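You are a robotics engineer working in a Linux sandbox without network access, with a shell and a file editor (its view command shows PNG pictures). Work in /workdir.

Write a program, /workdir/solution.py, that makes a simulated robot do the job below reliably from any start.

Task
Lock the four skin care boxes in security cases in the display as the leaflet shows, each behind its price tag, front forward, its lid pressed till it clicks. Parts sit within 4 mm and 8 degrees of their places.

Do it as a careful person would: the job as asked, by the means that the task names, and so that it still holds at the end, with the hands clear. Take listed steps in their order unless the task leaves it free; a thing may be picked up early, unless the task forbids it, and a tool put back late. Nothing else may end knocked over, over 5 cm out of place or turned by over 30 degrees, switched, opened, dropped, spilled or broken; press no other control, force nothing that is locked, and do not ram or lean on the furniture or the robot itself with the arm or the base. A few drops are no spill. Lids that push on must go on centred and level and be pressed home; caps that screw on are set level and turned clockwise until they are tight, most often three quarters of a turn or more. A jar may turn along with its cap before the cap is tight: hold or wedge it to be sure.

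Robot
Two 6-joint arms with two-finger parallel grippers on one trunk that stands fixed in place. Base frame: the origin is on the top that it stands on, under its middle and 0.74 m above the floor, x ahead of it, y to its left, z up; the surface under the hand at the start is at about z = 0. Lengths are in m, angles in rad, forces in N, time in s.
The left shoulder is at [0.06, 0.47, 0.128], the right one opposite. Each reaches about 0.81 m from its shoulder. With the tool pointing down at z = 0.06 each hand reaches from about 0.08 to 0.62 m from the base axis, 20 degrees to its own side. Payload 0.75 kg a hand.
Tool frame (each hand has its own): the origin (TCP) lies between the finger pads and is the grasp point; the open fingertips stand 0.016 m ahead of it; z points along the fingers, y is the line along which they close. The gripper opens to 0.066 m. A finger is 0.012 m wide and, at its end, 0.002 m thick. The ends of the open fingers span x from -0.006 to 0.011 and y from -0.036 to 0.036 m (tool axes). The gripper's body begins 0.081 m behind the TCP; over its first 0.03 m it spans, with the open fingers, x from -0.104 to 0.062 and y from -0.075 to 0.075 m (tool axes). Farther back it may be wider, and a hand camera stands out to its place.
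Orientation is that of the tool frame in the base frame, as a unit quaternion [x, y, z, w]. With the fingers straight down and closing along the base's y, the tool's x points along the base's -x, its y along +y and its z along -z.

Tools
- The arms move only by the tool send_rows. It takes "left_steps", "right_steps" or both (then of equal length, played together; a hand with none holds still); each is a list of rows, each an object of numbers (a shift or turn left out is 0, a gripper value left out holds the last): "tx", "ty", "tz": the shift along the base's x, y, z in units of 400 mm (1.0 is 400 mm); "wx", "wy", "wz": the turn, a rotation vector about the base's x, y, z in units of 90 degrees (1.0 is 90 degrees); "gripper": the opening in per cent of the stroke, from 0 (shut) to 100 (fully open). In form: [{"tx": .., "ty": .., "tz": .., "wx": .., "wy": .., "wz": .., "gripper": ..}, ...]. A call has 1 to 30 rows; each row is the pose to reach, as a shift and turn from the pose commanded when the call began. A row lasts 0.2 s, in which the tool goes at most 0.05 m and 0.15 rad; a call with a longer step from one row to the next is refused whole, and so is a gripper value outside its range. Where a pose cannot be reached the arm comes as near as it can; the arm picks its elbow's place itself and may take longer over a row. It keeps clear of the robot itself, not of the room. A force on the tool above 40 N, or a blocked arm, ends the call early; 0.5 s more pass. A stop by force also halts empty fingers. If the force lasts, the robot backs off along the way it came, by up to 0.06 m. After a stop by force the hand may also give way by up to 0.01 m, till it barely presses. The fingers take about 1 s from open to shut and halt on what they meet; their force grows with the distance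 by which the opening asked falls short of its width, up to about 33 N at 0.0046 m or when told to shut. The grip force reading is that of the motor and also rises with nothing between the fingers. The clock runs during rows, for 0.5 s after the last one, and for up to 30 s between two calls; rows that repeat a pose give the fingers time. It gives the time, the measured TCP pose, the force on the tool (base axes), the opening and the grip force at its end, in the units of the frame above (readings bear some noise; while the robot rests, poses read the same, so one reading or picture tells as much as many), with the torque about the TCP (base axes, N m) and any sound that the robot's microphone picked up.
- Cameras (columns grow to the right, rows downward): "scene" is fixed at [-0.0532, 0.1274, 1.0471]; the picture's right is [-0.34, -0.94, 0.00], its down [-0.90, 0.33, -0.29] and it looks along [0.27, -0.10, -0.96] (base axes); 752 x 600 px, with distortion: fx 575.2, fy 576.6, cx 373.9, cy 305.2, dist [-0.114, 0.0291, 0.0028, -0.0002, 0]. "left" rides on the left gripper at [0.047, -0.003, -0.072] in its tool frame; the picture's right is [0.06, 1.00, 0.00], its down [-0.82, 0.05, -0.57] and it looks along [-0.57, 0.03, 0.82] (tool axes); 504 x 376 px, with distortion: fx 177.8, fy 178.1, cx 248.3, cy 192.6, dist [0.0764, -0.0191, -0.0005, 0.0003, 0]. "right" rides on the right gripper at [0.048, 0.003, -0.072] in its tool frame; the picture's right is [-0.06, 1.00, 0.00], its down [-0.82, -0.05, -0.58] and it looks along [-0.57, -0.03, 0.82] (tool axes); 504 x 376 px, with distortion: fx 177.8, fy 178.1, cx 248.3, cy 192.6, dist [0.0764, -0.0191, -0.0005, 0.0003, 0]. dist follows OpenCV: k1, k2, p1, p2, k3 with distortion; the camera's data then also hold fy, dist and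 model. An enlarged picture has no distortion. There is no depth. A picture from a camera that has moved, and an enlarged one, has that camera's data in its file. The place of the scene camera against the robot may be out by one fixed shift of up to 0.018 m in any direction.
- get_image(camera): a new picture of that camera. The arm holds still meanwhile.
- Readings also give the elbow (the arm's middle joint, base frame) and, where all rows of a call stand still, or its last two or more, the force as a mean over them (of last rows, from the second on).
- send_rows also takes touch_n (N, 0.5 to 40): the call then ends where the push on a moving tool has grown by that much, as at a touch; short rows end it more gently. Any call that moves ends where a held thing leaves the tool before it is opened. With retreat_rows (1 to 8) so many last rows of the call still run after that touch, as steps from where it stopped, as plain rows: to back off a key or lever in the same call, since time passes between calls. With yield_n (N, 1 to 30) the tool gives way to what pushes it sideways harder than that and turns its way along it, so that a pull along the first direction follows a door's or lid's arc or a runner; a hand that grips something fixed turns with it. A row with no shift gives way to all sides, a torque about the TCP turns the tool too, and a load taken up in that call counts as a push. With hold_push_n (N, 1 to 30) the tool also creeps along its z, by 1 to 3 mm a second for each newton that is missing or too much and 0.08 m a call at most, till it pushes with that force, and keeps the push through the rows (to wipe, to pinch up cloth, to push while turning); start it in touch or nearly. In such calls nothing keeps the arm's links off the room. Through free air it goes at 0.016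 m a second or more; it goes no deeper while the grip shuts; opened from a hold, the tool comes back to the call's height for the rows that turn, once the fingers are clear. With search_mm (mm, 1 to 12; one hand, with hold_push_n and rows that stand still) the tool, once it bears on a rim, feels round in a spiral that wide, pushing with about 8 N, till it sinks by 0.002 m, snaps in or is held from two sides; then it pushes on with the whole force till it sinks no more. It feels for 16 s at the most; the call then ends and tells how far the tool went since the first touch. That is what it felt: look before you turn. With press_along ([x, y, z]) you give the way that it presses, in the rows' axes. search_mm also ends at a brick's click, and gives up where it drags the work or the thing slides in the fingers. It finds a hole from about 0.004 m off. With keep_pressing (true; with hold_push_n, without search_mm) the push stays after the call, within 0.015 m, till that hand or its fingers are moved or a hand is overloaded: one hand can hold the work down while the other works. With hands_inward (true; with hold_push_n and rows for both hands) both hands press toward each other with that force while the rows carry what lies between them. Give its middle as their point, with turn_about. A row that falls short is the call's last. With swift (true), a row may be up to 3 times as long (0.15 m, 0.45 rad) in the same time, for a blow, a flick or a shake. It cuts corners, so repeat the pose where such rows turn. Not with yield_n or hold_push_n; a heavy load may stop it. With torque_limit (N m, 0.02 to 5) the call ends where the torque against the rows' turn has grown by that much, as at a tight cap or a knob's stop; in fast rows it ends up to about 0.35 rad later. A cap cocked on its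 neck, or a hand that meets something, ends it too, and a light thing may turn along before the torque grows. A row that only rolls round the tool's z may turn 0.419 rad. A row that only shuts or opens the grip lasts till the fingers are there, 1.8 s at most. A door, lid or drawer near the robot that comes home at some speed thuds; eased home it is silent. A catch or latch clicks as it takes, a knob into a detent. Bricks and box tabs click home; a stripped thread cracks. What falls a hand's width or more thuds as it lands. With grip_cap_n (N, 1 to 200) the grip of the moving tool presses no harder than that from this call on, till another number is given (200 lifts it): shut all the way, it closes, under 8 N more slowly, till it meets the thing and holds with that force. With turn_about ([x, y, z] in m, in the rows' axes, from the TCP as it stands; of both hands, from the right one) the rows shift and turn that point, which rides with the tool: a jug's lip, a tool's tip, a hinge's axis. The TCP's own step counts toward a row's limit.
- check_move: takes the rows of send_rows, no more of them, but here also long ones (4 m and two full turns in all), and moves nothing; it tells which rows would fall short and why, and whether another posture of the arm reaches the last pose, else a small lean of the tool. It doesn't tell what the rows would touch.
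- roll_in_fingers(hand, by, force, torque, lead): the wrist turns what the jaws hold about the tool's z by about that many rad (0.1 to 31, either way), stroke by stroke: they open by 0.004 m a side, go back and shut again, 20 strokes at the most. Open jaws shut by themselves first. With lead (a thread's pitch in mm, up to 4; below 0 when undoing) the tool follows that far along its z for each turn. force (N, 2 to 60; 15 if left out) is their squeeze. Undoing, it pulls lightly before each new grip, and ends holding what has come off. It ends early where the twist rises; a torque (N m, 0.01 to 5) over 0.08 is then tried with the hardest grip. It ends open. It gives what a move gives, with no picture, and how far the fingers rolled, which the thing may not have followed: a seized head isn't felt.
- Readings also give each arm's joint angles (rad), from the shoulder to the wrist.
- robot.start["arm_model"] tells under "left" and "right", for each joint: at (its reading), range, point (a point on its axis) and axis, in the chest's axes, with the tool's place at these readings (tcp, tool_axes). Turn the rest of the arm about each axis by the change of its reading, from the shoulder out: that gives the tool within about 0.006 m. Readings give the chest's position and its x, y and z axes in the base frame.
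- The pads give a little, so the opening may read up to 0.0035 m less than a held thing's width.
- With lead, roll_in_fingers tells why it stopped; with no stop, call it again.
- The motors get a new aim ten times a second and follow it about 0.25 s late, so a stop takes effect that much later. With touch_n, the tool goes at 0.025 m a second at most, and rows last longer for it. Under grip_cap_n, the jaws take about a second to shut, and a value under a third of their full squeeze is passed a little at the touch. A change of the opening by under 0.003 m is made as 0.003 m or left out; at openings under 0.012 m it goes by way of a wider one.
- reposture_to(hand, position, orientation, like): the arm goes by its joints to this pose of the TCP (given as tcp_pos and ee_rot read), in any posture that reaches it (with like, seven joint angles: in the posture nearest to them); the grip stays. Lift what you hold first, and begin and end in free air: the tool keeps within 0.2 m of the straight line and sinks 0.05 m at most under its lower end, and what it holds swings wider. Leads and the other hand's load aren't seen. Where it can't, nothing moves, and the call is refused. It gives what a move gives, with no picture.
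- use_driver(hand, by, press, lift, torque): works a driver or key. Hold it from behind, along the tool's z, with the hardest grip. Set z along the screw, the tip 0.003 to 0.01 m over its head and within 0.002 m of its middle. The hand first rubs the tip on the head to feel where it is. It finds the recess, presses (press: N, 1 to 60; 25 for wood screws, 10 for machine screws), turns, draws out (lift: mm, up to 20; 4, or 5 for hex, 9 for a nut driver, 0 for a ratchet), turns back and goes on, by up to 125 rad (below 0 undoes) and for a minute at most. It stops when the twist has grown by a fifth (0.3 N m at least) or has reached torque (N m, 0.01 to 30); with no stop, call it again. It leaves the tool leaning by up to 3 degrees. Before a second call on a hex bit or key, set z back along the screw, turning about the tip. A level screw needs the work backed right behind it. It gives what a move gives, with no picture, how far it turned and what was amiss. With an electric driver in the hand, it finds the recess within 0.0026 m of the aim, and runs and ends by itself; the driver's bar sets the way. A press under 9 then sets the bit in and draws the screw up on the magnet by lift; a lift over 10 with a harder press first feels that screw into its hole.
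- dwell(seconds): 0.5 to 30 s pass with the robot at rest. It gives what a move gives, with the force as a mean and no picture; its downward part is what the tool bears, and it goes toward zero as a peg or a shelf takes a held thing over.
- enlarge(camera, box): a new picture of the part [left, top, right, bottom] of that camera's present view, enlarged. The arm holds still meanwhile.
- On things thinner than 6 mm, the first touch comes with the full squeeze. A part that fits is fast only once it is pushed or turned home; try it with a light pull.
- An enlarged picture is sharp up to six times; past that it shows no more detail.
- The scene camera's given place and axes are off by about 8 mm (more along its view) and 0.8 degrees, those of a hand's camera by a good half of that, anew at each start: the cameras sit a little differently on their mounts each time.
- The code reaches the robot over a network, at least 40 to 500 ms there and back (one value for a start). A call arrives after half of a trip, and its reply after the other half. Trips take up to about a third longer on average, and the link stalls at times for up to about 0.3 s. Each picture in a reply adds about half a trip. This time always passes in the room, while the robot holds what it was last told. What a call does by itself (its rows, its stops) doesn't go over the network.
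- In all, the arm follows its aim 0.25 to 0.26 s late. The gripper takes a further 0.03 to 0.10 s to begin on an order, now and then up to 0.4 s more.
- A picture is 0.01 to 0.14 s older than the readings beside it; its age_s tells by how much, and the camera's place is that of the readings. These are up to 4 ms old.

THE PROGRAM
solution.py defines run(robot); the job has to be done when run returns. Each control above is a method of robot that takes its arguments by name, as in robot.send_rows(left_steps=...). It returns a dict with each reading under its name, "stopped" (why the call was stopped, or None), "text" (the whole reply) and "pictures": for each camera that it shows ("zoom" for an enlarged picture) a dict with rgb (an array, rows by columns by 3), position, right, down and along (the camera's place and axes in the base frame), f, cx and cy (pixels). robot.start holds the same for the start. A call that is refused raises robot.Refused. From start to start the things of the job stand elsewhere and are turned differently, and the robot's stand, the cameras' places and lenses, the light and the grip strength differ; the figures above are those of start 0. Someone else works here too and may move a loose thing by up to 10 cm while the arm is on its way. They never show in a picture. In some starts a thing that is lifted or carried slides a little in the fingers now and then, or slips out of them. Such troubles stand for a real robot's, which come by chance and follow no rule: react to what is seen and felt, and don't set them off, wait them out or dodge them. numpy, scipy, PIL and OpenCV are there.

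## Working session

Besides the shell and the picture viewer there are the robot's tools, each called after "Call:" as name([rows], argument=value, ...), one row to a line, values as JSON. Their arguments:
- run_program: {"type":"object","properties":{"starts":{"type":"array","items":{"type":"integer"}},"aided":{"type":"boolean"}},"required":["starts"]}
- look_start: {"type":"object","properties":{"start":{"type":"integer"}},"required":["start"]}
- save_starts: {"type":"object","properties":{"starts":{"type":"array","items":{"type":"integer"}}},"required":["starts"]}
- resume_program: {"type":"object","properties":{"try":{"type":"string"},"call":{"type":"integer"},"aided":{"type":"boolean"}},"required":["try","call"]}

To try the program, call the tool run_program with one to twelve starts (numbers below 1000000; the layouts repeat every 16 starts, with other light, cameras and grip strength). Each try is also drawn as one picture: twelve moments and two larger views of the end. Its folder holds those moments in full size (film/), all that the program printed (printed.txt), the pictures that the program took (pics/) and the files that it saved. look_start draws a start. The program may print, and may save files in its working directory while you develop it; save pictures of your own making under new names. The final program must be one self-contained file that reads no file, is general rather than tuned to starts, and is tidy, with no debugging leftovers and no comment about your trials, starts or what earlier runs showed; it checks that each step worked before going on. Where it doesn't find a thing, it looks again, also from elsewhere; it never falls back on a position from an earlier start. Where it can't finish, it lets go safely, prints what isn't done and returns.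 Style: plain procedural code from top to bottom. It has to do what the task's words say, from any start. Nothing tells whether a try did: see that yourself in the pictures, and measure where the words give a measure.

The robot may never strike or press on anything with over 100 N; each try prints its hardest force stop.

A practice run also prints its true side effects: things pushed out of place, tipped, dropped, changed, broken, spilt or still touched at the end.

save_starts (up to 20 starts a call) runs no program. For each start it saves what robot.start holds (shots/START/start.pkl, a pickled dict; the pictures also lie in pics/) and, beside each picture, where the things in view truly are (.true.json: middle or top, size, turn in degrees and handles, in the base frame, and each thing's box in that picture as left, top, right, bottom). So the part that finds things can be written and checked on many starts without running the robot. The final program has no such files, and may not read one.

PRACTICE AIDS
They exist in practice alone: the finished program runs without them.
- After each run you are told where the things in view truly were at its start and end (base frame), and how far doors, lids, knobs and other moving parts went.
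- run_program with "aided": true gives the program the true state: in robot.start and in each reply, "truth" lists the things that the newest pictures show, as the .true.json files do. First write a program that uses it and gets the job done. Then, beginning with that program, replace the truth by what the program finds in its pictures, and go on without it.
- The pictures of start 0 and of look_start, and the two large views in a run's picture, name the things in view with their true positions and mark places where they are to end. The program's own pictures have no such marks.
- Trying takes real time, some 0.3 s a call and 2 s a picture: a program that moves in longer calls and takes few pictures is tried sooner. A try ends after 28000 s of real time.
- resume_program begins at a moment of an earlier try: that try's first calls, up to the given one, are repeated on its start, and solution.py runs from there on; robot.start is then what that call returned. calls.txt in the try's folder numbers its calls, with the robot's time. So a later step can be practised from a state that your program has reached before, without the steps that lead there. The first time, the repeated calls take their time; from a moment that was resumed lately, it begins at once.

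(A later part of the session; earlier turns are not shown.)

```bash
cd /workdir && cat src/50_plan*
```

```text
# ---------------------------------------------------------------- keeping clear

# Blocks round a finger (y counted from its pad) and round the gripper's body: from and to along x, y, z in mm.
FINGER_BLOCKS = (((-8, 13), (0, 8), (0, 17)), ((-15, 16), (0, 15), (-18, 0)),
                 ((-21, 20), (0, 23), (-36, -18)), ((-28, 30), (0, 42), (-81, -36)))
BODY_BLOCKS = (((-104, 62), (-75, 75), (-111, -81)), ((-110, 62), (-75, 75), (-240, -111)))
# The table, the robot's post and the arms' feet.
FIXED = [(pose((0.3, 0, -0.05)), (3, 3, 0.1)), (pose((0, 0, 0.4)), (0.045, 0.045, 0.8)), (pose((0, 0, 0.03)), (0.1, 0.1, 0.06))] + [
    (pose(SHOULDER[hand] * [1, 1, 0]), size) for hand in HANDS for size in ((0.11, 0.11, 0.26), (0.155, 0.145, 0.2), (0.17, 0.17, 0.012))]


def hand_blocks(opening):
    spans = [np.array(block) * MM for block in BODY_BLOCKS]
    spans += [(np.array(block) * MM + [[0], [opening / 2], [0]]) * [[1], [side], [1]] for block in FINGER_BLOCKS for side in (-1, 1)]
    return [(pose(span.mean(axis=1)), np.ptp(span, axis=1)) for span in spans]


def bounds(things):
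    return [(thing["pose"], SIZE[thing["kind"]]) for thing in things]


def obstacles(job, but=()):
    return FIXED + bounds(thing for thing in on_table(job) if not among(thing, but))


def clearance(poses, moving, fixed, most=0.03):
    """The least gap, up to a limit, between blocks that ride on these poses and fixed blocks."""
    A = (np.asarray(poses)[:, None] @ np.array([T for T, _ in moving])).reshape(-1, 4, 4)
    a = np.tile([size for _, size in moving], (len(poses), 1)) / 2
    B, b = np.array([T for T, _ in fixed]), np.array([size for _, size in fixed]) / 2
    apart = np.einsum("nmi,mij->nmj", A[:, None, :3, 3] - B[:, :3, 3], B[:, :3, :3])
    i, j = np.nonzero(norm(np.maximum(np.abs(apart) - b, 0)) < norm(a)[:, None] + most)
    if not len(i):
        return most
    u, v = A[i, :3, :3].transpose(0, 2, 1), B[j, :3, :3].transpose(0, 2, 1)
    axes = np.concatenate([u, v, np.cross(u[:, :, None], v[:, None]).reshape(-1, 9, 3)], axis=1)
    axes = unit(axes) * (norm(axes) > 1e-3)[..., None]
    gaps = (np.abs(np.einsum("nki,ni->nk", axes, A[i, :3, 3] - B[j, :3, 3]))
            - np.einsum("nkl,nl->nk", np.abs(axes @ u.transpose(0, 2, 1)), a[i])
            - np.einsum("nkl,nl->nk", np.abs(axes @ v.transpose(0, 2, 1)), b[j]))
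    return min(most, np.where(norm(axes) > 0.5, gaps, -1).max(axis=1).min())


def straight(job, hand, start, end):
    """Joint angles along a straight line between true poses of the tool."""
    d = offset(end, start)
    count = int(max(norm(d[:3]) / 0.015, norm(d[3:]) / 0.08)) + 2
    return np.array([joints_for(job, hand, nudged(start, d * share)) for share in np.linspace(0, 1, count)])


def room(q):
    """How far a posture keeps from the joints' limits and from the stretched arm."""
    return min(joint_room(q), q[2] - 0.5)


def swerved(job, hand, line, by):
    """A line of joint angles whose middle keeps so much farther from the post."""
    poses = [true_tool(hand, q, job[hand]["errors"]) for q in line]
    bulges = by * np.sin(np.linspace(0, np.pi, len(line)))
    return np.array([joints_for(job, hand, shifted(T, bulge * unit(T[:3, 3] * [1, 1, 0]))) for T, bulge in zip(poses, bulges)])


def route(job, hand, start, end, moving, fixed, lowest=0.0):
    """Legs of joint angles from one true pose to another: up, across and down, as low as is clear.  None if there is no way."""
    errors = job[hand]["errors"]
    ends = min(clearance([start, end], moving, fixed), 0.005) - MM
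    wanted = min(0.015 + 2 * doubt_at(job, hand, joints_for(job, hand, end)), 0.03)
    best, widest = None, 0.005
    for swerve, height in itertools.product((0, 0.07), np.arange(max(lowest, min(start[2, 3], end[2, 3])), 0.4, 0.012)):
        if widest > (0.014 if swerve else wanted):
            break
        above = [shifted(T, UP * max(0, height - T[2, 3])) for T in (start, end)]
        up, down = straight(job, hand, start, above[0]), straight(job, hand, above[1], end)
        across = np.linspace(up[-1], down[0], int(np.abs(up[-1] - down[0]).max() / 0.035) + 2)
        across = swerved(job, hand, across, swerve) if swerve else across
        gap = clearance([true_tool(hand, q, errors) for q in across], moving, fixed)
        if gap > widest and min(map(joint_room, np.r_[up, across, down])) > -0.02 and all(
                clearance([true_tool(hand, q, errors) for q in leg], moving, fixed) >= ends for leg in (up, down)):
            best, widest = [leg for leg in (up, across, down) if np.abs(leg[0] - leg[-1]).max() > 0.002], gap + MM
    return best


# ---------------------------------------------------------------- choosing a grip

GRIP_DEPTH = {"tall case": 21 * MM, "wide case": 16 * MM, "tall lid": 16 * MM, "wide lid": 16 * MM}
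LID_OVERLAP = 8 * MM
# The turns that lay a thing on each of its six sides.
SIDES = (np.eye(3), rot_x(np.pi / 2), rot_x(-np.pi / 2), rot_y(np.pi / 2), rot_y(-np.pi / 2), rot_x(np.pi))


def display_of(job):
    return next(thing for thing in job["things"] if thing["kind"] == "display")


def goal_pose(job, kind, slot):
    """Where a part belongs."""
    x, form, _ = POCKETS[slot]
    foot = POCKET_FLOOR + (BOX_FOOT if kind in BOXES else SIZE[form + " case"][2] - LID_OVERLAP if "lid" in kind else 0)
    return display_of(job)["pose"] @ pose((x, 0, foot + SIZE[kind][2] / 2 - SIZE["display"][2] / 2))


def entry_depth(kind, slot):
    """How far above its place a part's foot is level with the top of what it goes into or over."""
    case, box = SIZE[POCKETS[slot][1] + " case"][2], SIZE[POCKETS[slot][2]][2]
    if kind in BOXES:
        return case - BOX_FOOT
    return SIZE["display"][2] - POCKET_FLOOR if "case" in kind else box + BOX_FOOT - case + LID_OVERLAP


def up_axis(T):
    """The axis of a frame that points upward most nearly."""
    axes = np.r_[np.eye(3), -np.eye(3)]
    return axes[np.argmax(axes @ T[2, :3])]


def grips(thing, shallow):
    """Tool poses in a thing's frame by which it can be taken as it rests, with its width there: deep, shallow or by the fingertips."""
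    kind, size, up = thing["kind"], SIZE[thing["kind"]], up_axis(thing["pose"])
    for y in np.r_[np.eye(3), -np.eye(3)]:
        by_rim = y[2] and kind not in BOXES
        if y @ up == 0 and abs(y @ size) < 0.058 and not (by_rim and turns_to_go(kind, up) < 2):
            depth = (5 * MM if by_rim else GRIP_DEPTH.get(kind, 14 * MM), 3 * MM, -4.5 * MM)[shallow]
            anchor = up * (abs(up @ size) / 2 - depth)
            for tilt in range(-54, 55, 9) if depth > 0 else [0]:
                R = np.c_[np.cross(up, y), y, -up] @ rot_y(tilt * DEG)
                yield pose(anchor - R @ PAD, R), abs(y @ size)


def turns_to_go(kind, up):
    """How many quarter turns between the fingers bring a thing upright that has this axis up."""
    return 0 if up[2] > 0 else 2 if up[2] < 0 or up[1] and SIZE[kind][0] > 0.058 else 1


def reach_cost(job, hand, T, rise, moving, fixed):
    """What it costs to have the tool at a pose and straight above it; infinite where it can't be."""
    lean = np.arccos(min(1, -T[2, 2]))
    if abs(T[2, 1]) > 0.6 or lean > 58 * DEG:
        return np.inf
    least = min(room(joints_for(job, hand, shifted(T, UP * h))) for h in (0, rise))
    if least < 0.06:
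        return np.inf
    gap = clearance([shifted(T, UP * h) for h in np.linspace(0, rise, 4)], moving, fixed[1:], 0.015)
    if min(gap - 2 * MM, clearance([T], moving[:10], fixed[:1]) - 3 * MM) < 0:
        return np.inf
    tried = sum(norm(d[:2]) < 0.02 and norm(d[3:]) < 13 * DEG for d in (offset(T, other) for other in job[hand]["failed"]))
    return (lean / (30 * DEG)) ** 1.5 + 3 * max(0, 0.3 - least) + (0.015 - gap) / 0.006 + 3 * tried


def hover_rise(thing, T):
    """How far the tool rises from a grip till its fingertips stand well clear of the thing."""
    return thing["pose"][2, 3] + np.abs(thing["pose"][2, :3]) @ SIZE[thing["kind"]] / 2 + 0.04 - T[2, 3]


def let_near(job, hand, T, margin):
    """Whether the robot lets a hand come down to a pose, with this margin; close to the arm's foot it has a say of its own."""
    foot = SHOULDER[hand] * [1, 1, 0]
    if clearance([T], hand_blocks(STROKE), [(pose(foot), (0.18, 0.17, 0.2))]) > 0.025:
        return True
    nearer = shifted(T, unit(foot - T[:3, 3] * [1, 1, 0]) * margin)
    path = list(np.linspace(joints_now(job, hand), joints_for(job, hand, shifted(T, UP * 0.2)), 8)[1:])
    path += [joints_for(job, hand, shifted(nearer, UP * height)) for height in (0.06, 0.04, 0.02, 0)]
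    rows = rows_to(job[hand]["command"], [tool_pose(hand, q) for q in path])
    verdict = job["robot"].check_move(**{hand + "_steps": rows})["text"]
    return "body" not in verdict and "no clear posture" not in verdict


def pick_options(job, thing):
    """The ways of taking a thing, by its very top if need be; for one in a hand, the way it is held."""
    for hand in HANDS:
        if job[hand]["load"] is thing:
            return [dict(hand=hand, grip=job[hand]["grip"], width=job[hand]["width"], cost=0.0, thing=thing)]
    fixed, options = obstacles(job, [thing]), []
    for shallow in range(3 if thing.get("tumbled") or thing.get("failures") else 1):
        for hand, (grip, width) in itertools.product(HANDS if not options else (), grips(thing, shallow)):
            T = thing["pose"] @ grip
            cost = reach_cost(job, hand, T, hover_rise(thing, T), hand_blocks(min(STROKE, width + 0.02)) + hand_blocks(width)[2:4], fixed)
            if cost < np.inf and not let_near(job, hand, T, 10 * MM):
                cost += 2.5 if let_near(job, hand, T, MM) else np.inf
            if cost < np.inf:
                options.append(dict(hand=hand, grip=grip, width=width, cost=cost + 3 * shallow, thing=thing))
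    return options


def most_lean(kind, slot):
    """How far the tool may lean when it sets a thing down.  A lid is pressed, so the tool must stand straight over it."""
    return (58 if slot is None else 14 if "lid" in kind else 40) * DEG


def with_goals(job, options, goals, rise, fixed, lean):
    """Those ways of taking a thing that can also set it at one of the goals, the cheapest first."""
    plans = []
    for option, goal in itertools.product(options, goals):
        T = goal @ option["grip"]
        if -T[2, 2] > np.cos(lean):
            cost = reach_cost(job, option["hand"], T, rise, hand_blocks(min(STROKE, option["width"] + 0.012)), fixed)
            if cost < np.inf:
                plans.append(dict(option, goal=goal, cost=option["cost"] + cost))
    return sorted(plans, key=lambda plan: plan["cost"])


def in_slot(job, slot):
    """The parts that have been set into a slot: case, box, lid."""
    parts = [thing for thing in job["things"] if slot is not None and thing.get("slot") == slot]
    return sorted(parts, key=lambda thing: parts_of(slot).index(thing["kind"]))


def parts_of(slot):
    _, form, box = POCKETS[slot]
    return [form + " case", box, form + " lid"]


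def lacking(job, slot):
    return parts_of(slot)[len(in_slot(job, slot)):]


def seats_for(job, kind):
    """The slots that wait for a part of this size."""
    return [slot for slot in range(len(POCKETS)) for part in lacking(job, slot)[:1] if np.array_equal(SIZE[part], SIZE[kind])]


def in_the_way(job, thing, slot):
    """The loose parts that lie where a thing has to pass into its slot."""
    kind = thing["kind"]
    way = [shifted(goal_pose(job, kind, slot), UP * h) for h in np.linspace(0, entry_depth(kind, slot) + 0.015, 4)]
    return [other for other in parts_among(on_table(without(job, thing)))
            if other.get("slot") is None and clearance(way, [(pose(), SIZE[kind])], bounds([other])) < MM]


def direct_plans(job, thing, slot, options):
    """Ways to bring a thing to its slot, held near its top."""
    kind = thing["kind"]
    if unread(thing) or in_the_way(job, thing, slot):
        return []
    options = [option for option in options if place(option["grip"], PAD)[2] > SIZE[kind][2] / 2 - 23.5 * MM]
    goals = [goal_pose(job, kind, slot) @ S for S in ([pose()] if kind in BOXES else symmetries(kind))]
    fixed = obstacles(job, [thing] + in_slot(job, slot))
    plans = with_goals(job, options, goals, entry_depth(kind, slot) + 0.02, fixed, most_lean(kind, slot))
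    for plan in plans:
        blind = max(0, (plan["goal"] @ plan["grip"])[2, 0])
        plan.update(slot=slot, cost=plan["cost"] + 7 * blind)
    return plans


def free_spots(job, thing):
    """Places on the table with room for a thing and for the fingers round it."""
    spots = TABLE[30:140:5, 30:-30:5].reshape(-1, 3)
    free = np.full(len(spots), 0.05)
    for T, size in obstacles(job, [thing])[1:]:
        local = (spots + UP * 0.005 - T[:3, 3]) @ T[:3, :3]
        free = np.minimum(free, norm(np.maximum(np.abs(local) - np.array(size) / 2, 0)) - norm(SIZE[thing["kind"]][:2]) / 2)
    return spots[free > 0.015], free[free > 0.015]


def onward_cost(job, kind, T, slot):
    """What the next move costs for a thing at this pose: to its slot, or a quarter turn nearer to upright."""
    thing = dict(kind=kind, pose=T, read=True)
    options = pick_options(job, thing)
    if upright(T):
        return min([plan["cost"] for plan in direct_plans(job, thing, slot, options)] + [np.inf])
    better = [R for R in SIDES if turns_to_go(kind, up_axis(R)) < turns_to_go(kind, up_axis(T))]
    return min([option["cost"] for option in options for R in better if -R[2] @ option["grip"][:3, 2] > np.cos(50 * DEG)] + [np.inf])


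def detour_plans(job, thing, slot, options):
    """Ways to set a thing down on the table, as near to upright as can be, where it is better to take."""
    if not options:
        return []
    kind, (spots, free) = thing["kind"], free_spots(job, thing)
    near = SHOULDER[min(HANDS, key=lambda hand: norm(SHOULDER[hand] - goal_pose(job, kind, slot)[:3, 3]))]
    able = SHOULDER[min(options, key=lambda option: option["cost"])["hand"]]
    plans, fixed = [], obstacles(job, [thing])
    for turns in range(3):
        stretch = sum(np.maximum(0, np.abs(norm(spots - shoulder) - 0.38) - 0.1) for shoulder in ([able] if turns else [near, able]))
        chosen, sides = [], [R for R in SIDES if turns_to_go(kind, up_axis(R)) == turns]
        for spot in spots[np.argsort(stretch - 0.7 * free + 0.1 * norm(spots - thing["pose"][:3, 3]))]:
            if len(chosen) < 7 and all(norm(spot - other) > 0.05 for other in chosen):
                chosen.append(spot)
        for spot, turn in itertools.product(chosen if not plans else [], np.arange(0, 360, 45) * DEG):
            goals = [pose(spot + UP * half_height(kind, R), rot_z(turn) @ R) for R in sides]
            plans += with_goals(job, options, goals, 0.02, fixed, most_lean(kind, None))[:1]
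    rated_plans = []
    for plan in sorted(plans, key=lambda plan: plan["cost"]):
        if sum(plan["helps"] for plan in rated_plans) < 12:
            onward = onward_cost(without(job, thing), kind, plan["goal"], slot)
            rated_plans.append(dict(plan, slot=None, cost=plan["cost"] + 2 + min(onward, 12), helps=onward < np.inf))
    return rated_plans


def carrying(thing, grip, width):
    return hand_blocks(width) + [(inverse(grip), SIZE[thing["kind"]])]


def workable(job, plan):
    """Whether there is a way from the grip to the goal."""
    thing, grip = plan["thing"], plan["grip"]
    rise = 0.015 + (0 if plan["slot"] is None else entry_depth(thing["kind"], plan["slot"]))
    return route(job, plan["hand"], shifted(thing["pose"] @ grip, UP * 0.01), shifted(plan["goal"] @ grip, UP * rise),
                 carrying(thing, grip, plan["width"]), obstacles(job, [thing])) is not None


def slot_for(kind):
    return next(slot for slot in range(len(POCKETS)) if kind in parts_of(slot))


def preference(job, plan):
    """Cheap plans first; among like ones, the hand that is out and the low parts, which tall ones would hem in."""
    tall = plan["slot"] is not None and POCKETS[plan["slot"]][1] == "tall"
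    return plan["cost"] + 0.3 * job[plan["hand"]]["parked"] + 2.8 * tall + plan["thing"].get("failures", 0)


def best_of(job, plans, limit=np.inf):
    ranked = sorted((plan for plan in plans if plan["cost"] < limit), key=lambda plan: preference(job, plan))
    return next((plan for plan in ranked[:12] if workable(job, plan)), None)


def clearing_plan(job, stuck, slot):
    """A way to set aside a part that keeps a thing from being taken or from its slot."""
    places = np.array([stuck["pose"][:2, 3], goal_pose(job, stuck["kind"], slot)[:2, 3]])
    movable = [other for other in uncovered(job) if other is not stuck and (other.get("slot") is None or "case" in other["kind"])]
    if stuck.get("held") or not pick_options(dict(job, things=[thing for thing in job["things"] if not among(thing, movable)]), stuck):
        return None
    stuck["failures"] = stuck.get("failures", 0) + 1
    movable.sort(key=lambda other: (not pick_options(without(job, other), stuck), norm(places - other["pose"][:2, 3]).min()))
    plans = (best_of(job, detour_plans(job, other, slot_for(other["kind"]), pick_options(job, other))) for other in movable[:4])
    return next(filter(None, plans), None)


def plan_move(job, pairs):
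    """The best way to bring one of these things to its slot; else to a better place on the table; else to clear a neighbour away."""
    options = {id(thing): pick_options(job, thing) for thing, _ in pairs}
    due = [(thing, slot) for thing, slot in pairs if lacking(job, slot)[0] == thing["kind"] and not thing.get("regrip")]
    plans = [plan for thing, slot in due for plan in direct_plans(job, thing, slot, options[id(thing)])]
    plan = best_of(job, plans, 3.3) or best_of(job, plans + [
        plan for thing, slot in pairs for plan in detour_plans(job, thing, slot, options[id(thing)])
        if plan["helps"] or thing.get("held") or thing.get("tumbled")]) or clearing_plan(job, *pairs[0])
    if not plan:
        raise Trouble("no way to move the " + pairs[0][0]["kind"])
    return plan
```

```bash
cd /workdir && cat src/60_act*
```

```text
# ---------------------------------------------------------------- moving among the things

def other_hand(hand):
    return HANDS[1 - HANDS.index(hand)]


def glide(job, hand, T, speed=0.06):
    """Straight to a true pose nearby."""
    follow(job, hand, timed(hand, straight(job, hand, tool_now(job, hand), T), speed))


def travel(job, hand, T, opening=None, lowest=0.0):
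    """To a true pose, over whatever stands between."""
    arm, width = job[hand], max(job["reply"][hand + "_width"], opening or 0)
    moving = carrying(arm["load"], arm["grip"], width) if arm["load"] else hand_blocks(width)
    legs = route(job, hand, tool_now(job, hand), T, moving, obstacles(job), lowest)
    if legs is None:
        raise Trouble("no clear way for the %s arm" % hand)
    arm["parked"] = False
    if legs:
        follow(job, hand, np.concatenate([timed(hand, leg, 0.17) for leg in legs]), opening)


def berths(hand):
    """The poses in which a hand can wait: close beside its foot, or swung back and stretched."""
    turns = [(rot_z(swing * np.sign(SHOULDER[hand][1])), reach) for swing, reach in ((1.23, 0.245), (1.7, 0.4), (2.2, 0.42), (2.7, 0.42))]
    return [pose(SHOULDER[hand] * [1, 1, 0] + R @ (reach, 0, 0.3), R @ rot_y(np.pi)) for R, reach in turns]


def best_berth(hand, picture):
    """The berth in which an arm hides least of the table from the scene camera; of like ones, the first."""
    spots = project(picture, picture["given"], TABLE[30:145:3, 28:-28:3] + UP * 0.02)[0]
    covers = [covered_by(picture, picture["given"], arm_chain(hand, joint_angles(hand, T))) for T in berths(hand)]
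    hides = [in_view(dict(free=cover & picture["free"]), spots).mean() + 0.006 * i for i, cover in enumerate(covers)]
    return berths(hand)[np.argmin(hides)]


def park(job, hand):
    """Out of the way of the other arm and of the scene camera."""
    arm = job[hand]
    if not arm["parked"]:
        try:
            travel(job, hand, arm["berth"], lowest=0.2)
        except Trouble:
            now = tool_now(job, hand)
            glide(job, hand, shifted(now, UP * max(0, 0.2 - now[2, 3])))
            reposture(job, hand, berths(hand)[0])
            arm["synced"] = False
    if not arm["synced"]:
        reposture(job, hand, arm["berth"])
    arm["parked"] = True


def set_opening(job, hand, opening):
    send(job, hand, [job[hand]["command"]], opening)
    return job["reply"][hand + "_width"]


def grasping(job, hand, width):
    """Shut the fingers and tell whether they stop at this width."""
    return -4.5 * MM < set_opening(job, hand, 0) - width < 2 * MM


def see(job, hand, thing):
    """Look, and make sure that a thing is where it is thought to be."""
    if not look(job, hand, [thing]) or not confirmed(thing):
        lose(job, thing)
        raise Trouble("the %s is not seen where it was" % thing["kind"])


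# ---------------------------------------------------------------- taking and setting down

STIFFNESS = np.array([90.0, 190.0, 190.0, 20.0, 35.0, 10.0])
FINGERTIPS = np.array([(-6, 0, 17), (11, 0, 17)]) * MM


def pick(job, plan):
    hand, thing, grip, width = plan["hand"], plan["thing"], plan["grip"], plan["width"]
    arm = job[hand]
    arm["opening"] = min(STROKE, width + 0.02)
    park(job, other_hand(hand))
    if not arm["synced"]:
        park(job, hand)
    rise = hover_rise(thing, thing["pose"] @ grip)
    for _ in range(4):
        unsure = doubt_at(job, hand, joints_for(job, hand, thing["pose"] @ grip)) > 3.5 * MM
        travel(job, hand, shifted(thing["pose"] @ grip, UP * (rise + 0.04 * unsure)), arm["opening"])
        see(job, hand, thing)
        miss = offset(tool_now(job, hand), shifted(thing["pose"] @ grip, UP * rise))
        if norm(miss[:3]) < 4 * MM and norm(miss[3:]) < 3 * DEG:
            break
    for speed in (0.09, 0.06, 0.06):
        glide(job, hand, thing["pose"] @ grip, speed)
        see(job, hand, thing)
        miss = offset(tool_now(job, hand), thing["pose"] @ grip)
        if norm(miss[:3]) < 2.5 * MM and norm(miss[3:]) < 2 * DEG:
            break
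    if norm(miss[:3]) > 6 * MM or not grasping(job, hand, width):
        arm["failed"].append(thing["pose"] @ grip)
        raise Trouble("the fingers did not close on the " + thing["kind"])
    thing.update(held=True, slot=None, regrip=False, clicked=False)
    along_pads = [1, 0, 1] * (inverse(thing["pose"] @ grip) @ tool_now(job, hand))[:3, 3]
    arm.update(load=thing, grip=grip @ pose(along_pads), width=width)


def see_load(job, plan):
    """Look at the held thing and at its slot; where it has slid in the fingers, make sure that the plan still works."""
    hand, thing, parts = plan["hand"], plan["thing"], in_slot(job, plan["slot"])
    placed = look(job, hand, [thing, display_of(job)] + parts)
    if not confirmed(thing) or not placed and plan["slot"] is not None:
        raise Trouble("the %s is not seen in the fingers and over its place" % thing["kind"])
    slide = offset(job[hand]["grip"], plan["grip"])
    if norm(slide[:3]) > 5 * MM or norm(slide[3:]) > 4 * DEG:
        plan["grip"] = job[hand]["grip"]
        if not with_goals(job, [plan], [plan["goal"]], 0.02, obstacles(job, parts), most_lean(thing["kind"], plan["slot"])):
            raise Trouble("the %s slid in the fingers" % thing["kind"])


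def seat_of(job, plan):
    """The planned goal, moved to where the slot's case truly stands."""
    goal = plan["goal"]
    for case in in_slot(job, plan["slot"])[:1]:
        nominal = goal_pose(job, case["kind"], plan["slot"])
        d = min((offset(case["pose"] @ S, nominal) for S in symmetries(case["kind"])), key=lambda d: abs(d[5]))
        goal = nudged(goal, d * [1, 1, 0, 0, 0, 1])
    return goal


def foot_gap(job, plan, height):
    """The nudge that takes the held thing's foot to this height over its seat, and how far its corners are out sideways."""
    thing, wanted = plan["thing"], shifted(seat_of(job, plan), UP * height)
    half = SIZE[thing["kind"]] / 2
    foot, corners = pose(-UP * half[2]), rectangle(0, 0, -half[2], half[0], half[1])
    return offset(wanted @ foot, thing["pose"] @ foot), norm((place(thing["pose"], corners) - place(wanted, corners))[:, :2]).max()


def trim(job, hand, gap):
    """Close a small sideways gap of the load's foot by the waist and the wrist alone, which have little friction."""
    q, load, free = joints_now(job, hand), job[hand]["load"], [0, 3, 4, 5]
    foot = place(load["pose"], -UP * SIZE[load["kind"]][2] / 2)
    J = lever(foot - tool_now(job, hand)[:3, 3]) @ jacobian(hand, q)
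    allowed = np.array([0.3 * MM, 0.3 * MM, 5 * MM, 0.8 * DEG, 0.8 * DEG, 0.4 * DEG])
    q[free] += np.linalg.lstsq(J[:, free] / allowed[:, None], gap / allowed, rcond=None)[0]
    follow(job, hand, [q])


def enter(job, plan, entry, within):
    """Line the held thing up just over the height at which it meets its seat's rim, and take it in."""
    hand, kind, over = plan["hand"], plan["thing"]["kind"], entry + 5 * MM
    glide(job, hand, shifted(seat_of(job, plan), UP * over) @ job[hand]["grip"])
    for _ in range(10):
        see_load(job, plan)
        gap, sideways = foot_gap(job, plan, over)
        near = -4.5 * MM < gap[2] < 4 * MM and norm(gap[3:5]) < 2.2 * DEG and sideways < 5 * MM
        if sideways < within and (near or gap[2] > 0) or gap[2] > 7.5 * MM and sideways < 2.5 * MM:
            break
        if near:
            trim(job, hand, gap)
        else:
            glide(job, hand, shifted(seat_of(job, plan), UP * over) @ job[hand]["grip"])
        within += 0.15 * MM
    else:
        raise Trouble("the %s does not line up with its place" % kind)
    for _ in range(2):
        glide(job, hand, shifted(tool_now(job, hand), foot_gap(job, plan, entry - 5 * MM)[0][:3]), 0.03)
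        see_load(job, plan)
        gap, sideways = foot_gap(job, plan, entry - 5 * MM)
        if gap[2] > -4 * MM and sideways < 4 * MM:
            return
    raise Trouble("the %s does not go in" % kind)


def press(job, hand):
    """Push straight down, harder by steps, till the lid clicks.  The joints give like springs."""
    lid, rest = job[hand]["load"], job[hand]["command"]
    give, aim, felt = jacobian(hand, joints_now(job, hand))[2] / STIFFNESS, 0.0, 0.0
    while not lid["clicked"] and felt < 36 and aim < 70:
        aim += np.clip(0.45 * (35 - felt), 2.5, 14)
        send(job, hand, [tool_pose(hand, joint_angles(hand, rest) - give * share) for share in (aim - 2, aim, aim, aim)])
        felt = job["reply"][hand + "_force"][2]
    send(job, hand, [rest, rest])
    if not lid["clicked"]:
        raise Trouble("the lid did not click")


def let_go(job, hand, T, slot):
    """Open the fingers, take the load to rest at this pose, and rise from it."""
    arm, thing = job[hand], job[hand]["load"]
    opening = min(STROKE, arm["width"] + 0.012)
    if set_opening(job, hand, opening) < opening - 5 * MM and thing["kind"] in BOXES and slot is not None:
        raise Trouble("the fingers are hemmed in")
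    doubt = 0 if slot is not None else doubt_at(job, hand, joints_now(job, hand))
    thing.update(held=False, pose=T, cov=resting(1.2 + doubt / MM, 2), slot=slot, tumbled=not upright(T) or unread(thing) and thing.get("tumbled"))
    arm["load"] = None
    now = tool_now(job, hand)
    glide(job, hand, shifted(now, UP * hover_rise(thing, now)), 0.12)


def lock(job, plan):
    """Take a lid down over its box and press it home.  Once it has clicked, nothing but letting go is left."""
    hand, lid = plan["hand"], plan["thing"]
    try:
        enter(job, plan, entry_depth(lid["kind"], plan["slot"]), 1.2 * MM)
        enter(job, plan, LID_OVERLAP, 0.8 * MM)
        press(job, hand)
    except Trouble:
        if not lid["clicked"]:
            raise
        if tool_now(job, hand)[2, 3] > (seat_of(job, plan) @ job[hand]["grip"])[2, 3] + 4 * MM:
            glide(job, hand, seat_of(job, plan) @ job[hand]["grip"], 0.03)


def put(job, plan):
    hand, thing, slot = plan["hand"], plan["thing"], plan["slot"]
    arm, kind = job[hand], thing["kind"]
    entry = 0 if slot is None else entry_depth(kind, slot)
    travel(job, hand, shifted(plan["goal"], UP * (entry + 0.015)) @ arm["grip"])
    see_load(job, plan)
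    if slot is None:
        glide(job, hand, plan["goal"] @ arm["grip"], 0.04)
    elif "lid" in kind:
        lock(job, plan)
    else:
        enter(job, plan, entry, 1.2 * MM)
        seat = seat_of(job, plan)
        rim = seat[2, 3] - SIZE[kind][2] / 2 + entry
        tips = place(seat @ arm["grip"], FINGERTIPS)[:, 2].min()
        glide(job, hand, shifted(seat, UP * max(0.7 * MM, rim + 11 * MM - tips)) @ arm["grip"])
    let_go(job, hand, seat_of(job, plan), slot)
    if not look(job, hand, [thing]) or thing["support"] < 0.5:
        thing["missed"] = True
        raise Trouble("the %s is not seen where it was set down" % kind)
```

```bash
cd /workdir && cat src/70_find* src/90_main*
```

```text
# ---------------------------------------------------------------- looking again

HEADINGS = np.arange(8) * np.pi / 4


def visit(job, point, headings, back, height, focus=()):
    """Take the hand that gets there best to where its camera looks at a point from one of these headings."""
    views = [(hand, pose(point * [1, 1, 0] + rot_z(a) @ (back, 0, height), rot_z(a) @ rot_x(np.pi))) for hand in HANDS for a in headings]
    views = [(hand, T) for hand, T in views if room(joints_for(job, hand, T)) > 0.06
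             and clearance([T], hand_blocks(STROKE), obstacles(job)) > 0.02 and let_near(job, hand, T, 10 * MM)]
    if not views:
        return None
    hand, T = max(views, key=lambda view: min(room(joints_for(job, *view)), 0.5) - 0.1 * job[view[0]]["parked"])
    park(job, other_hand(hand))
    travel(job, hand, T, STROKE, height)
    for thing in filter(confirmed, focus) if look(job, hand, focus) else ():
        read(job[hand]["picture"], job[hand]["eye"]["pose"], thing, on_table(job))
    return hand


def go_round(job, thing):
    """Look at a thing from its sides till its print or its knob tells which way round it is."""
    T, kind = thing["pose"], thing["kind"]
    axes = [2] if "lid" in kind else [1, 0] if SIZE[kind][0] == SIZE[kind][1] else [1]
    sides = [np.arctan2(sign * T[1, i], sign * T[0, i]) for i in axes for sign in (-1, 1)]
    for (turn, height), side in itertools.product(((0, 0.15), (0.6, 0.15), (-0.6, 0.15), (0, 0.2)), sides):
        if unread(thing) and not thing.get("missed"):
            visit(job, thing["pose"][:3, 3], [side + turn], 0.1, height, [thing])
    if thing.get("missed") or unread(thing) and thing.get("failures", 0) < 2:
        raise Trouble("it is not seen which way round the %s is" % kind)


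def absent(job):
    """The kinds of the things whose place isn't known, one entry a thing."""
    there = [thing["kind"] for thing in job["things"] if not thing.get("lost")]
    return [kind for kind in COUNT if kind != "leaflet" for _ in range(COUNT[kind] - there.count(kind))]


def uncovered(job):
    """The parts that lie loose or uppermost in their slot."""
    return [thing for thing in parts_among(on_table(job)) if thing.get("slot") is None or in_slot(job, thing["slot"])[-1] is thing]


def lose(job, thing):
    """A thing is not where it was thought to be.  What was under it in its slot has to be looked at again."""
    slot = thing.get("slot")
    thing.update(lost=True, missed=False, slot=None, tumbled=thing.get("tumbled") or slot is not None)
    for other in in_slot(job, slot)[-1:]:
        other["missed"] = True


def take_in(job, thing, found):
    """Enter where a thing was found.  One that has fallen truly into its place may stay there."""
    lose(job, thing)
    before, kind, T = dict(thing), thing["kind"], found["pose"]
    tumbled = not upright(T) or "case" not in kind and (before["tumbled"] or "lid" in kind)
    thing.update(pose=T, cov=found["cov"] + resting(1, 1), lost=False, read=False, views=[], tumbled=tumbled)
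    for slot in seats_for(job, kind) if "pose" in before and "display" not in absent(job) else ():
        goal = goal_pose(job, kind, slot)
        d = offset(turned_like(T, goal, kind), goal)
        if "case" in kind:
            seated = norm(d[:2]) < 2.5 * MM and abs(d[2]) < 4 * MM and norm(d[3:]) < 3 * DEG
        elif kind in BOXES:
            seated = kind in parts_of(slot) and before.get("read") and norm(offset(before["pose"], goal)[3:]) < 25 * DEG
        else:
            seated = before.get("clicked")
        if seated and norm(d[:2]) < 4 * MM and abs(d[2]) < 7 * MM and norm(d[3:]) < 7 * DEG:
            thing.update(pose=goal, slot=slot, read=True, tumbled=False)
            in_slot(job, slot)[-2:][0]["missed"] = False


def check_in_scene(job, picture, thing):
    """See whether the scene camera shows a thing where it is thought to be; where that isn't plain, enlarge."""
    others, outline = on_table(without(job, thing)), silhouettes(picture, job["scene"]["pose"], [thing], 0)
    _, (new,) = fit([picture], job["scene"], [dict(thing, cov=resting(1, 1.5))], (2, 2), others)
    if (new["support"] < 0.8 or thing.get("missed")) and (outline & robot_cover(job, picture)).sum() < 0.3 * outline.sum():
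        zoom = enlarged(job, picture, thing["pose"][:3, 3])
        _, (new,) = fit([zoom], job["scene"], [dict(thing, cov=thing["cov"] + resting(3, 4))], (10, 7, 4, 3, 2), others)
        if new["seen"] > 20:
            thing["missed"] = new["support"] < (0.45 if over_display(job, thing["pose"][:3, 3]) else 0.65)
        if new["seen"] > 20 and not thing["missed"] and thing.get("slot") is None:
            thing.update(pose=new["pose"], cov=new["cov"] + resting(1.5, 1))


def examine(job, thing, fits):
    """Have a hand camera look at the likeliest fit from the far side, and rate all the fits anew."""
    before, point = dict(thing), fits[0]["pose"][:3, 3]
    away, height = np.arctan2(*(point - job["scene"]["pose"][:3, 3])[1::-1]), max(0.16, point[2] + 0.11)
    try:
        thing.update(pose=fits[0]["pose"], lost=False, missed=True, slot=None)
        hand = visit(job, point, away + HEADINGS[:5] - np.pi / 2, 0.08, height) or visit(job, point, HEADINGS, 0.02, height + 0.04)
        if hand:
            fits = [cross_checked(without(job, thing), job[hand]["picture"], job[hand]["eye"], guess) for guess in fits]
            park(job, hand)
    finally:
        thing.update(pose=before["pose"], lost=before.get("lost"), missed=before.get("missed"), slot=before.get("slot"))
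    return sorted(fits, key=lambda found: -found["merit"])


def find_again(job, picture, thing):
    """Search the scene camera's picture for a thing, and make sure of it from a second side."""
    fits = fits_in_scene(without(job, thing), picture, thing["kind"], 0.8 if thing.get("failures", 0) < 3 else 2)
    fits = examine(job, thing, fits) if fits else []
    if fits and fits[0]["merit"] > 0.55:
        take_in(job, thing, fits[0])
        read(fits[0]["zoom"], job["scene"]["pose"], thing, on_table(job))


def survey(job):
    """Check the things in the scene camera's picture, and search it for those that are no longer where they were."""
    for hand in HANDS:
        park(job, hand)
    picture = picture_of(job, "scene")
    for thing in uncovered(job):
        check_in_scene(job, picture, thing)
    for thing in sorted(job["things"], key=lambda thing: not thing.get("lost")):
        if thing.get("missed") and not thing.get("lost"):
            check_in_scene(job, picture, thing)
        if thing.get("missed") or thing.get("lost"):
            find_again(job, picture, thing)


def check_by_hand(job):
    """Have a hand camera look at the things that are in doubt.  True if they are all there."""
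    doubted = [thing for thing in on_table(job) if thing.get("missed")]
    for thing in doubted:
        hand = visit(job, thing["pose"][:3, 3], HEADINGS, 0.02, 0.19, [thing])
        thing["missed"] = False
        if not (hand and confirmed(thing)) if thing.get("slot") is None else hand and thing["seen"] > 15 and thing["support"] < 0.35:
            lose(job, thing)
    return not any(thing.get("lost") for thing in doubted)


def hunt(job):
    """Search with the hand cameras for what the scene camera doesn't show, first where it was last.  Each find is looked at again."""
    places = [thing["pose"][:3, 3] for thing in job["things"] if thing.get("lost")]
    places += [np.array([x, y * side, 0]) for side in (1, -1) for x, y in ((0.32, 0.1), (0.42, 0.28), (0.26, 0.34), (0.25, 0.5), (0.14, 0.15))]
    for headings, point in itertools.product((HEADINGS[::2], HEADINGS[1::2]), places):
        hand = visit(job, point, headings, 0.02, 0.19) if absent(job) else None
        fallen = any(thing.get("lost") and thing.get("tumbled") for thing in job["things"])
        for found in search(job[hand]["picture"], job[hand]["eye"], absent(job), on_table(job), 0.65, fallen) if hand else ():
            if found["seen"] > 17:
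                lost = [thing for thing in job["things"] if thing.get("lost") and thing["kind"] == found["kind"]]
                thing = lost[0] if lost else dict(kind=found["kind"])
                job["things"] += [] if lost else [thing]
                take_in(job, thing, found)
                thing["missed"] = True
        check_by_hand(job)


# ---------------------------------------------------------------- the job

MOST_FAILURES = 8


def begin(robot):
    """Clear the scene camera's view, find the things and calibrate the hands."""
    job = dict(robot=robot, reply=robot.start, things=[])
    for hand in HANDS:
        job[hand] = dict(errors=np.zeros(len(ERROR_SIZE)), doubt=np.diag(ERROR_SIZE ** 2), looked_at=np.zeros(6),
                         load=None, opening=STROKE, lag_up=LAG_UP.copy(), lag_down=LAG_DOWN.copy(), parked=True, failed=[],
                         berth=best_berth(hand, prepare(robot.start["pictures"]["scene"])))
        reposture(job, hand, berths(hand)[0])
        reposture(job, hand, job[hand]["berth"])
    first_survey(job)
    for hand in HANDS:
        at_start, picture = dict(job, reply=robot.start), prepare(robot.start["pictures"][hand])
        given = inverse(reading(at_start, hand)) @ picture["given"]
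        mounts = [camera_mount(picture, given)]
        if mounts[0][0] < 0.8:
            mounts.append(camera_mount(picture_of(job, hand), given))
        job[hand]["mount"] = max(mounts, key=lambda mount: mount[0])[1]
        look(at_start, hand, picture=picture)
    return job


def next_pairs(job):
    """The parts to move next, each with a slot that lacks it: a held one, a fallen one, else those of the first step that isn't finished."""
    loose = [thing for thing in parts_among(on_table(job)) if thing.get("slot") is None and thing.get("failures", 0) < MOST_FAILURES]
    strays = [thing for thing in loose if thing.get("tumbled") and thing.get("failures", 0) < 4]
    for thing in [thing for thing in job["things"] if thing.get("held")] + [thing for thing in strays if not upright(thing["pose"])]:
        return [(thing, slot) for slot in range(len(POCKETS)) if thing["kind"] in lacking(job, slot)]
    pairs = [(thing, slot) for slot in range(len(POCKETS)) for thing in loose if lacking(job, slot)[:1] == [thing["kind"]]]
    pairs = [(thing, slot) for thing, slot in pairs if len(in_slot(job, slot)) == min(len(in_slot(job, other)) for _, other in pairs)]
    return [pair for pair in pairs if among(pair[0], strays)] or pairs


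def recover(job):
    """After a step that failed: rise clear, and find out what the hands hold and where the things are."""
    for hand in HANDS:
        arm, load = job[hand], job[hand]["load"]
        if load and not grasping(job, hand, arm["width"]):
            load.update(pose=tool_now(job, hand) @ inverse(arm["grip"]), held=False, lost=True, tumbled=True)
            arm["load"] = load = None
        if not arm["parked"]:
            if not load:
                set_opening(job, hand, max(job["reply"][hand + "_width"], arm["opening"]))
            now = tool_now(job, hand)
            glide(job, hand, shifted(now, UP * max(0.01, 0.16 - now[2, 3])))
            if load:
                if not arm["synced"]:
                    reposture(job, hand, reading(job, hand))
                look(job, hand)
                return
    for _ in range(3 * ("display" not in absent(job))):
        survey(job)
        if check_by_hand(job):
            break
    hunt(job)


def work(job):
    """Move part after part; after any trouble, and once at the end, look everything over."""
    robot, troubled, checked = job["robot"], bool(absent(job)), False
    for _ in range(70):
        thing = None
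        try:
            if troubled or any(other.get("missed") for other in on_table(job)):
                recover(job)
            pairs = [] if "display" in absent(job) else next_pairs(job)
            if not pairs and checked:
                return
            troubled = checked = not pairs
            for thing, _ in pairs:
                if unread(thing) and not thing.get("held"):
                    go_round(job, thing)
            if pairs:
                thing = pairs[0][0]
                plan = plan_move(job, pairs)
                thing = plan["thing"]
                if not thing.get("held"):
                    pick(job, plan)
                put(job, plan)
                thing["failures"] = thing.get("failures", 0) + (not plan.get("helps", True))
        except (Trouble, robot.Refused):
            troubled = True
            if thing:
                thing["failures"] = thing.get("failures", 0) + 1
                thing["regrip"] = thing.get("held", False) and thing["failures"] % 3 == 0


def clear_hand(job, hand):
    """Set what a hand still holds down on the nearest free spot, as it hangs, and take the hand away."""
    arm, load = job[hand], job[hand]["load"]
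    if load:
        T, spots = tool_now(job, hand) @ inverse(arm["grip"]), free_spots(job, load)[0]
        goal = pose(spots[norm(spots - T[:3, 3]).argmin()] + UP * half_height(load["kind"], T), T[:3, :3])
        travel(job, hand, shifted(goal, UP * 0.02) @ arm["grip"])
        glide(job, hand, goal @ arm["grip"], 0.03)
        let_go(job, hand, goal, None)
    park(job, hand)


def run(robot):
    job = begin(robot)
    work(job)
    for hand in HANDS:
        try:
            clear_hand(job, hand)
        except (Trouble, robot.Refused) as trouble:
            print("Not done: the %s hand is not clear (%s)." % (hand, trouble))
    for slot, (_, _, box) in enumerate(POCKETS):
        for kind in lacking(job, slot):
            print("Not done: the %s is not in its place behind the %s tag." % (kind, box))
    if not any(lacking(job, slot) for slot in range(len(POCKETS))):
        print("All four boxes are locked in their cases.")
```

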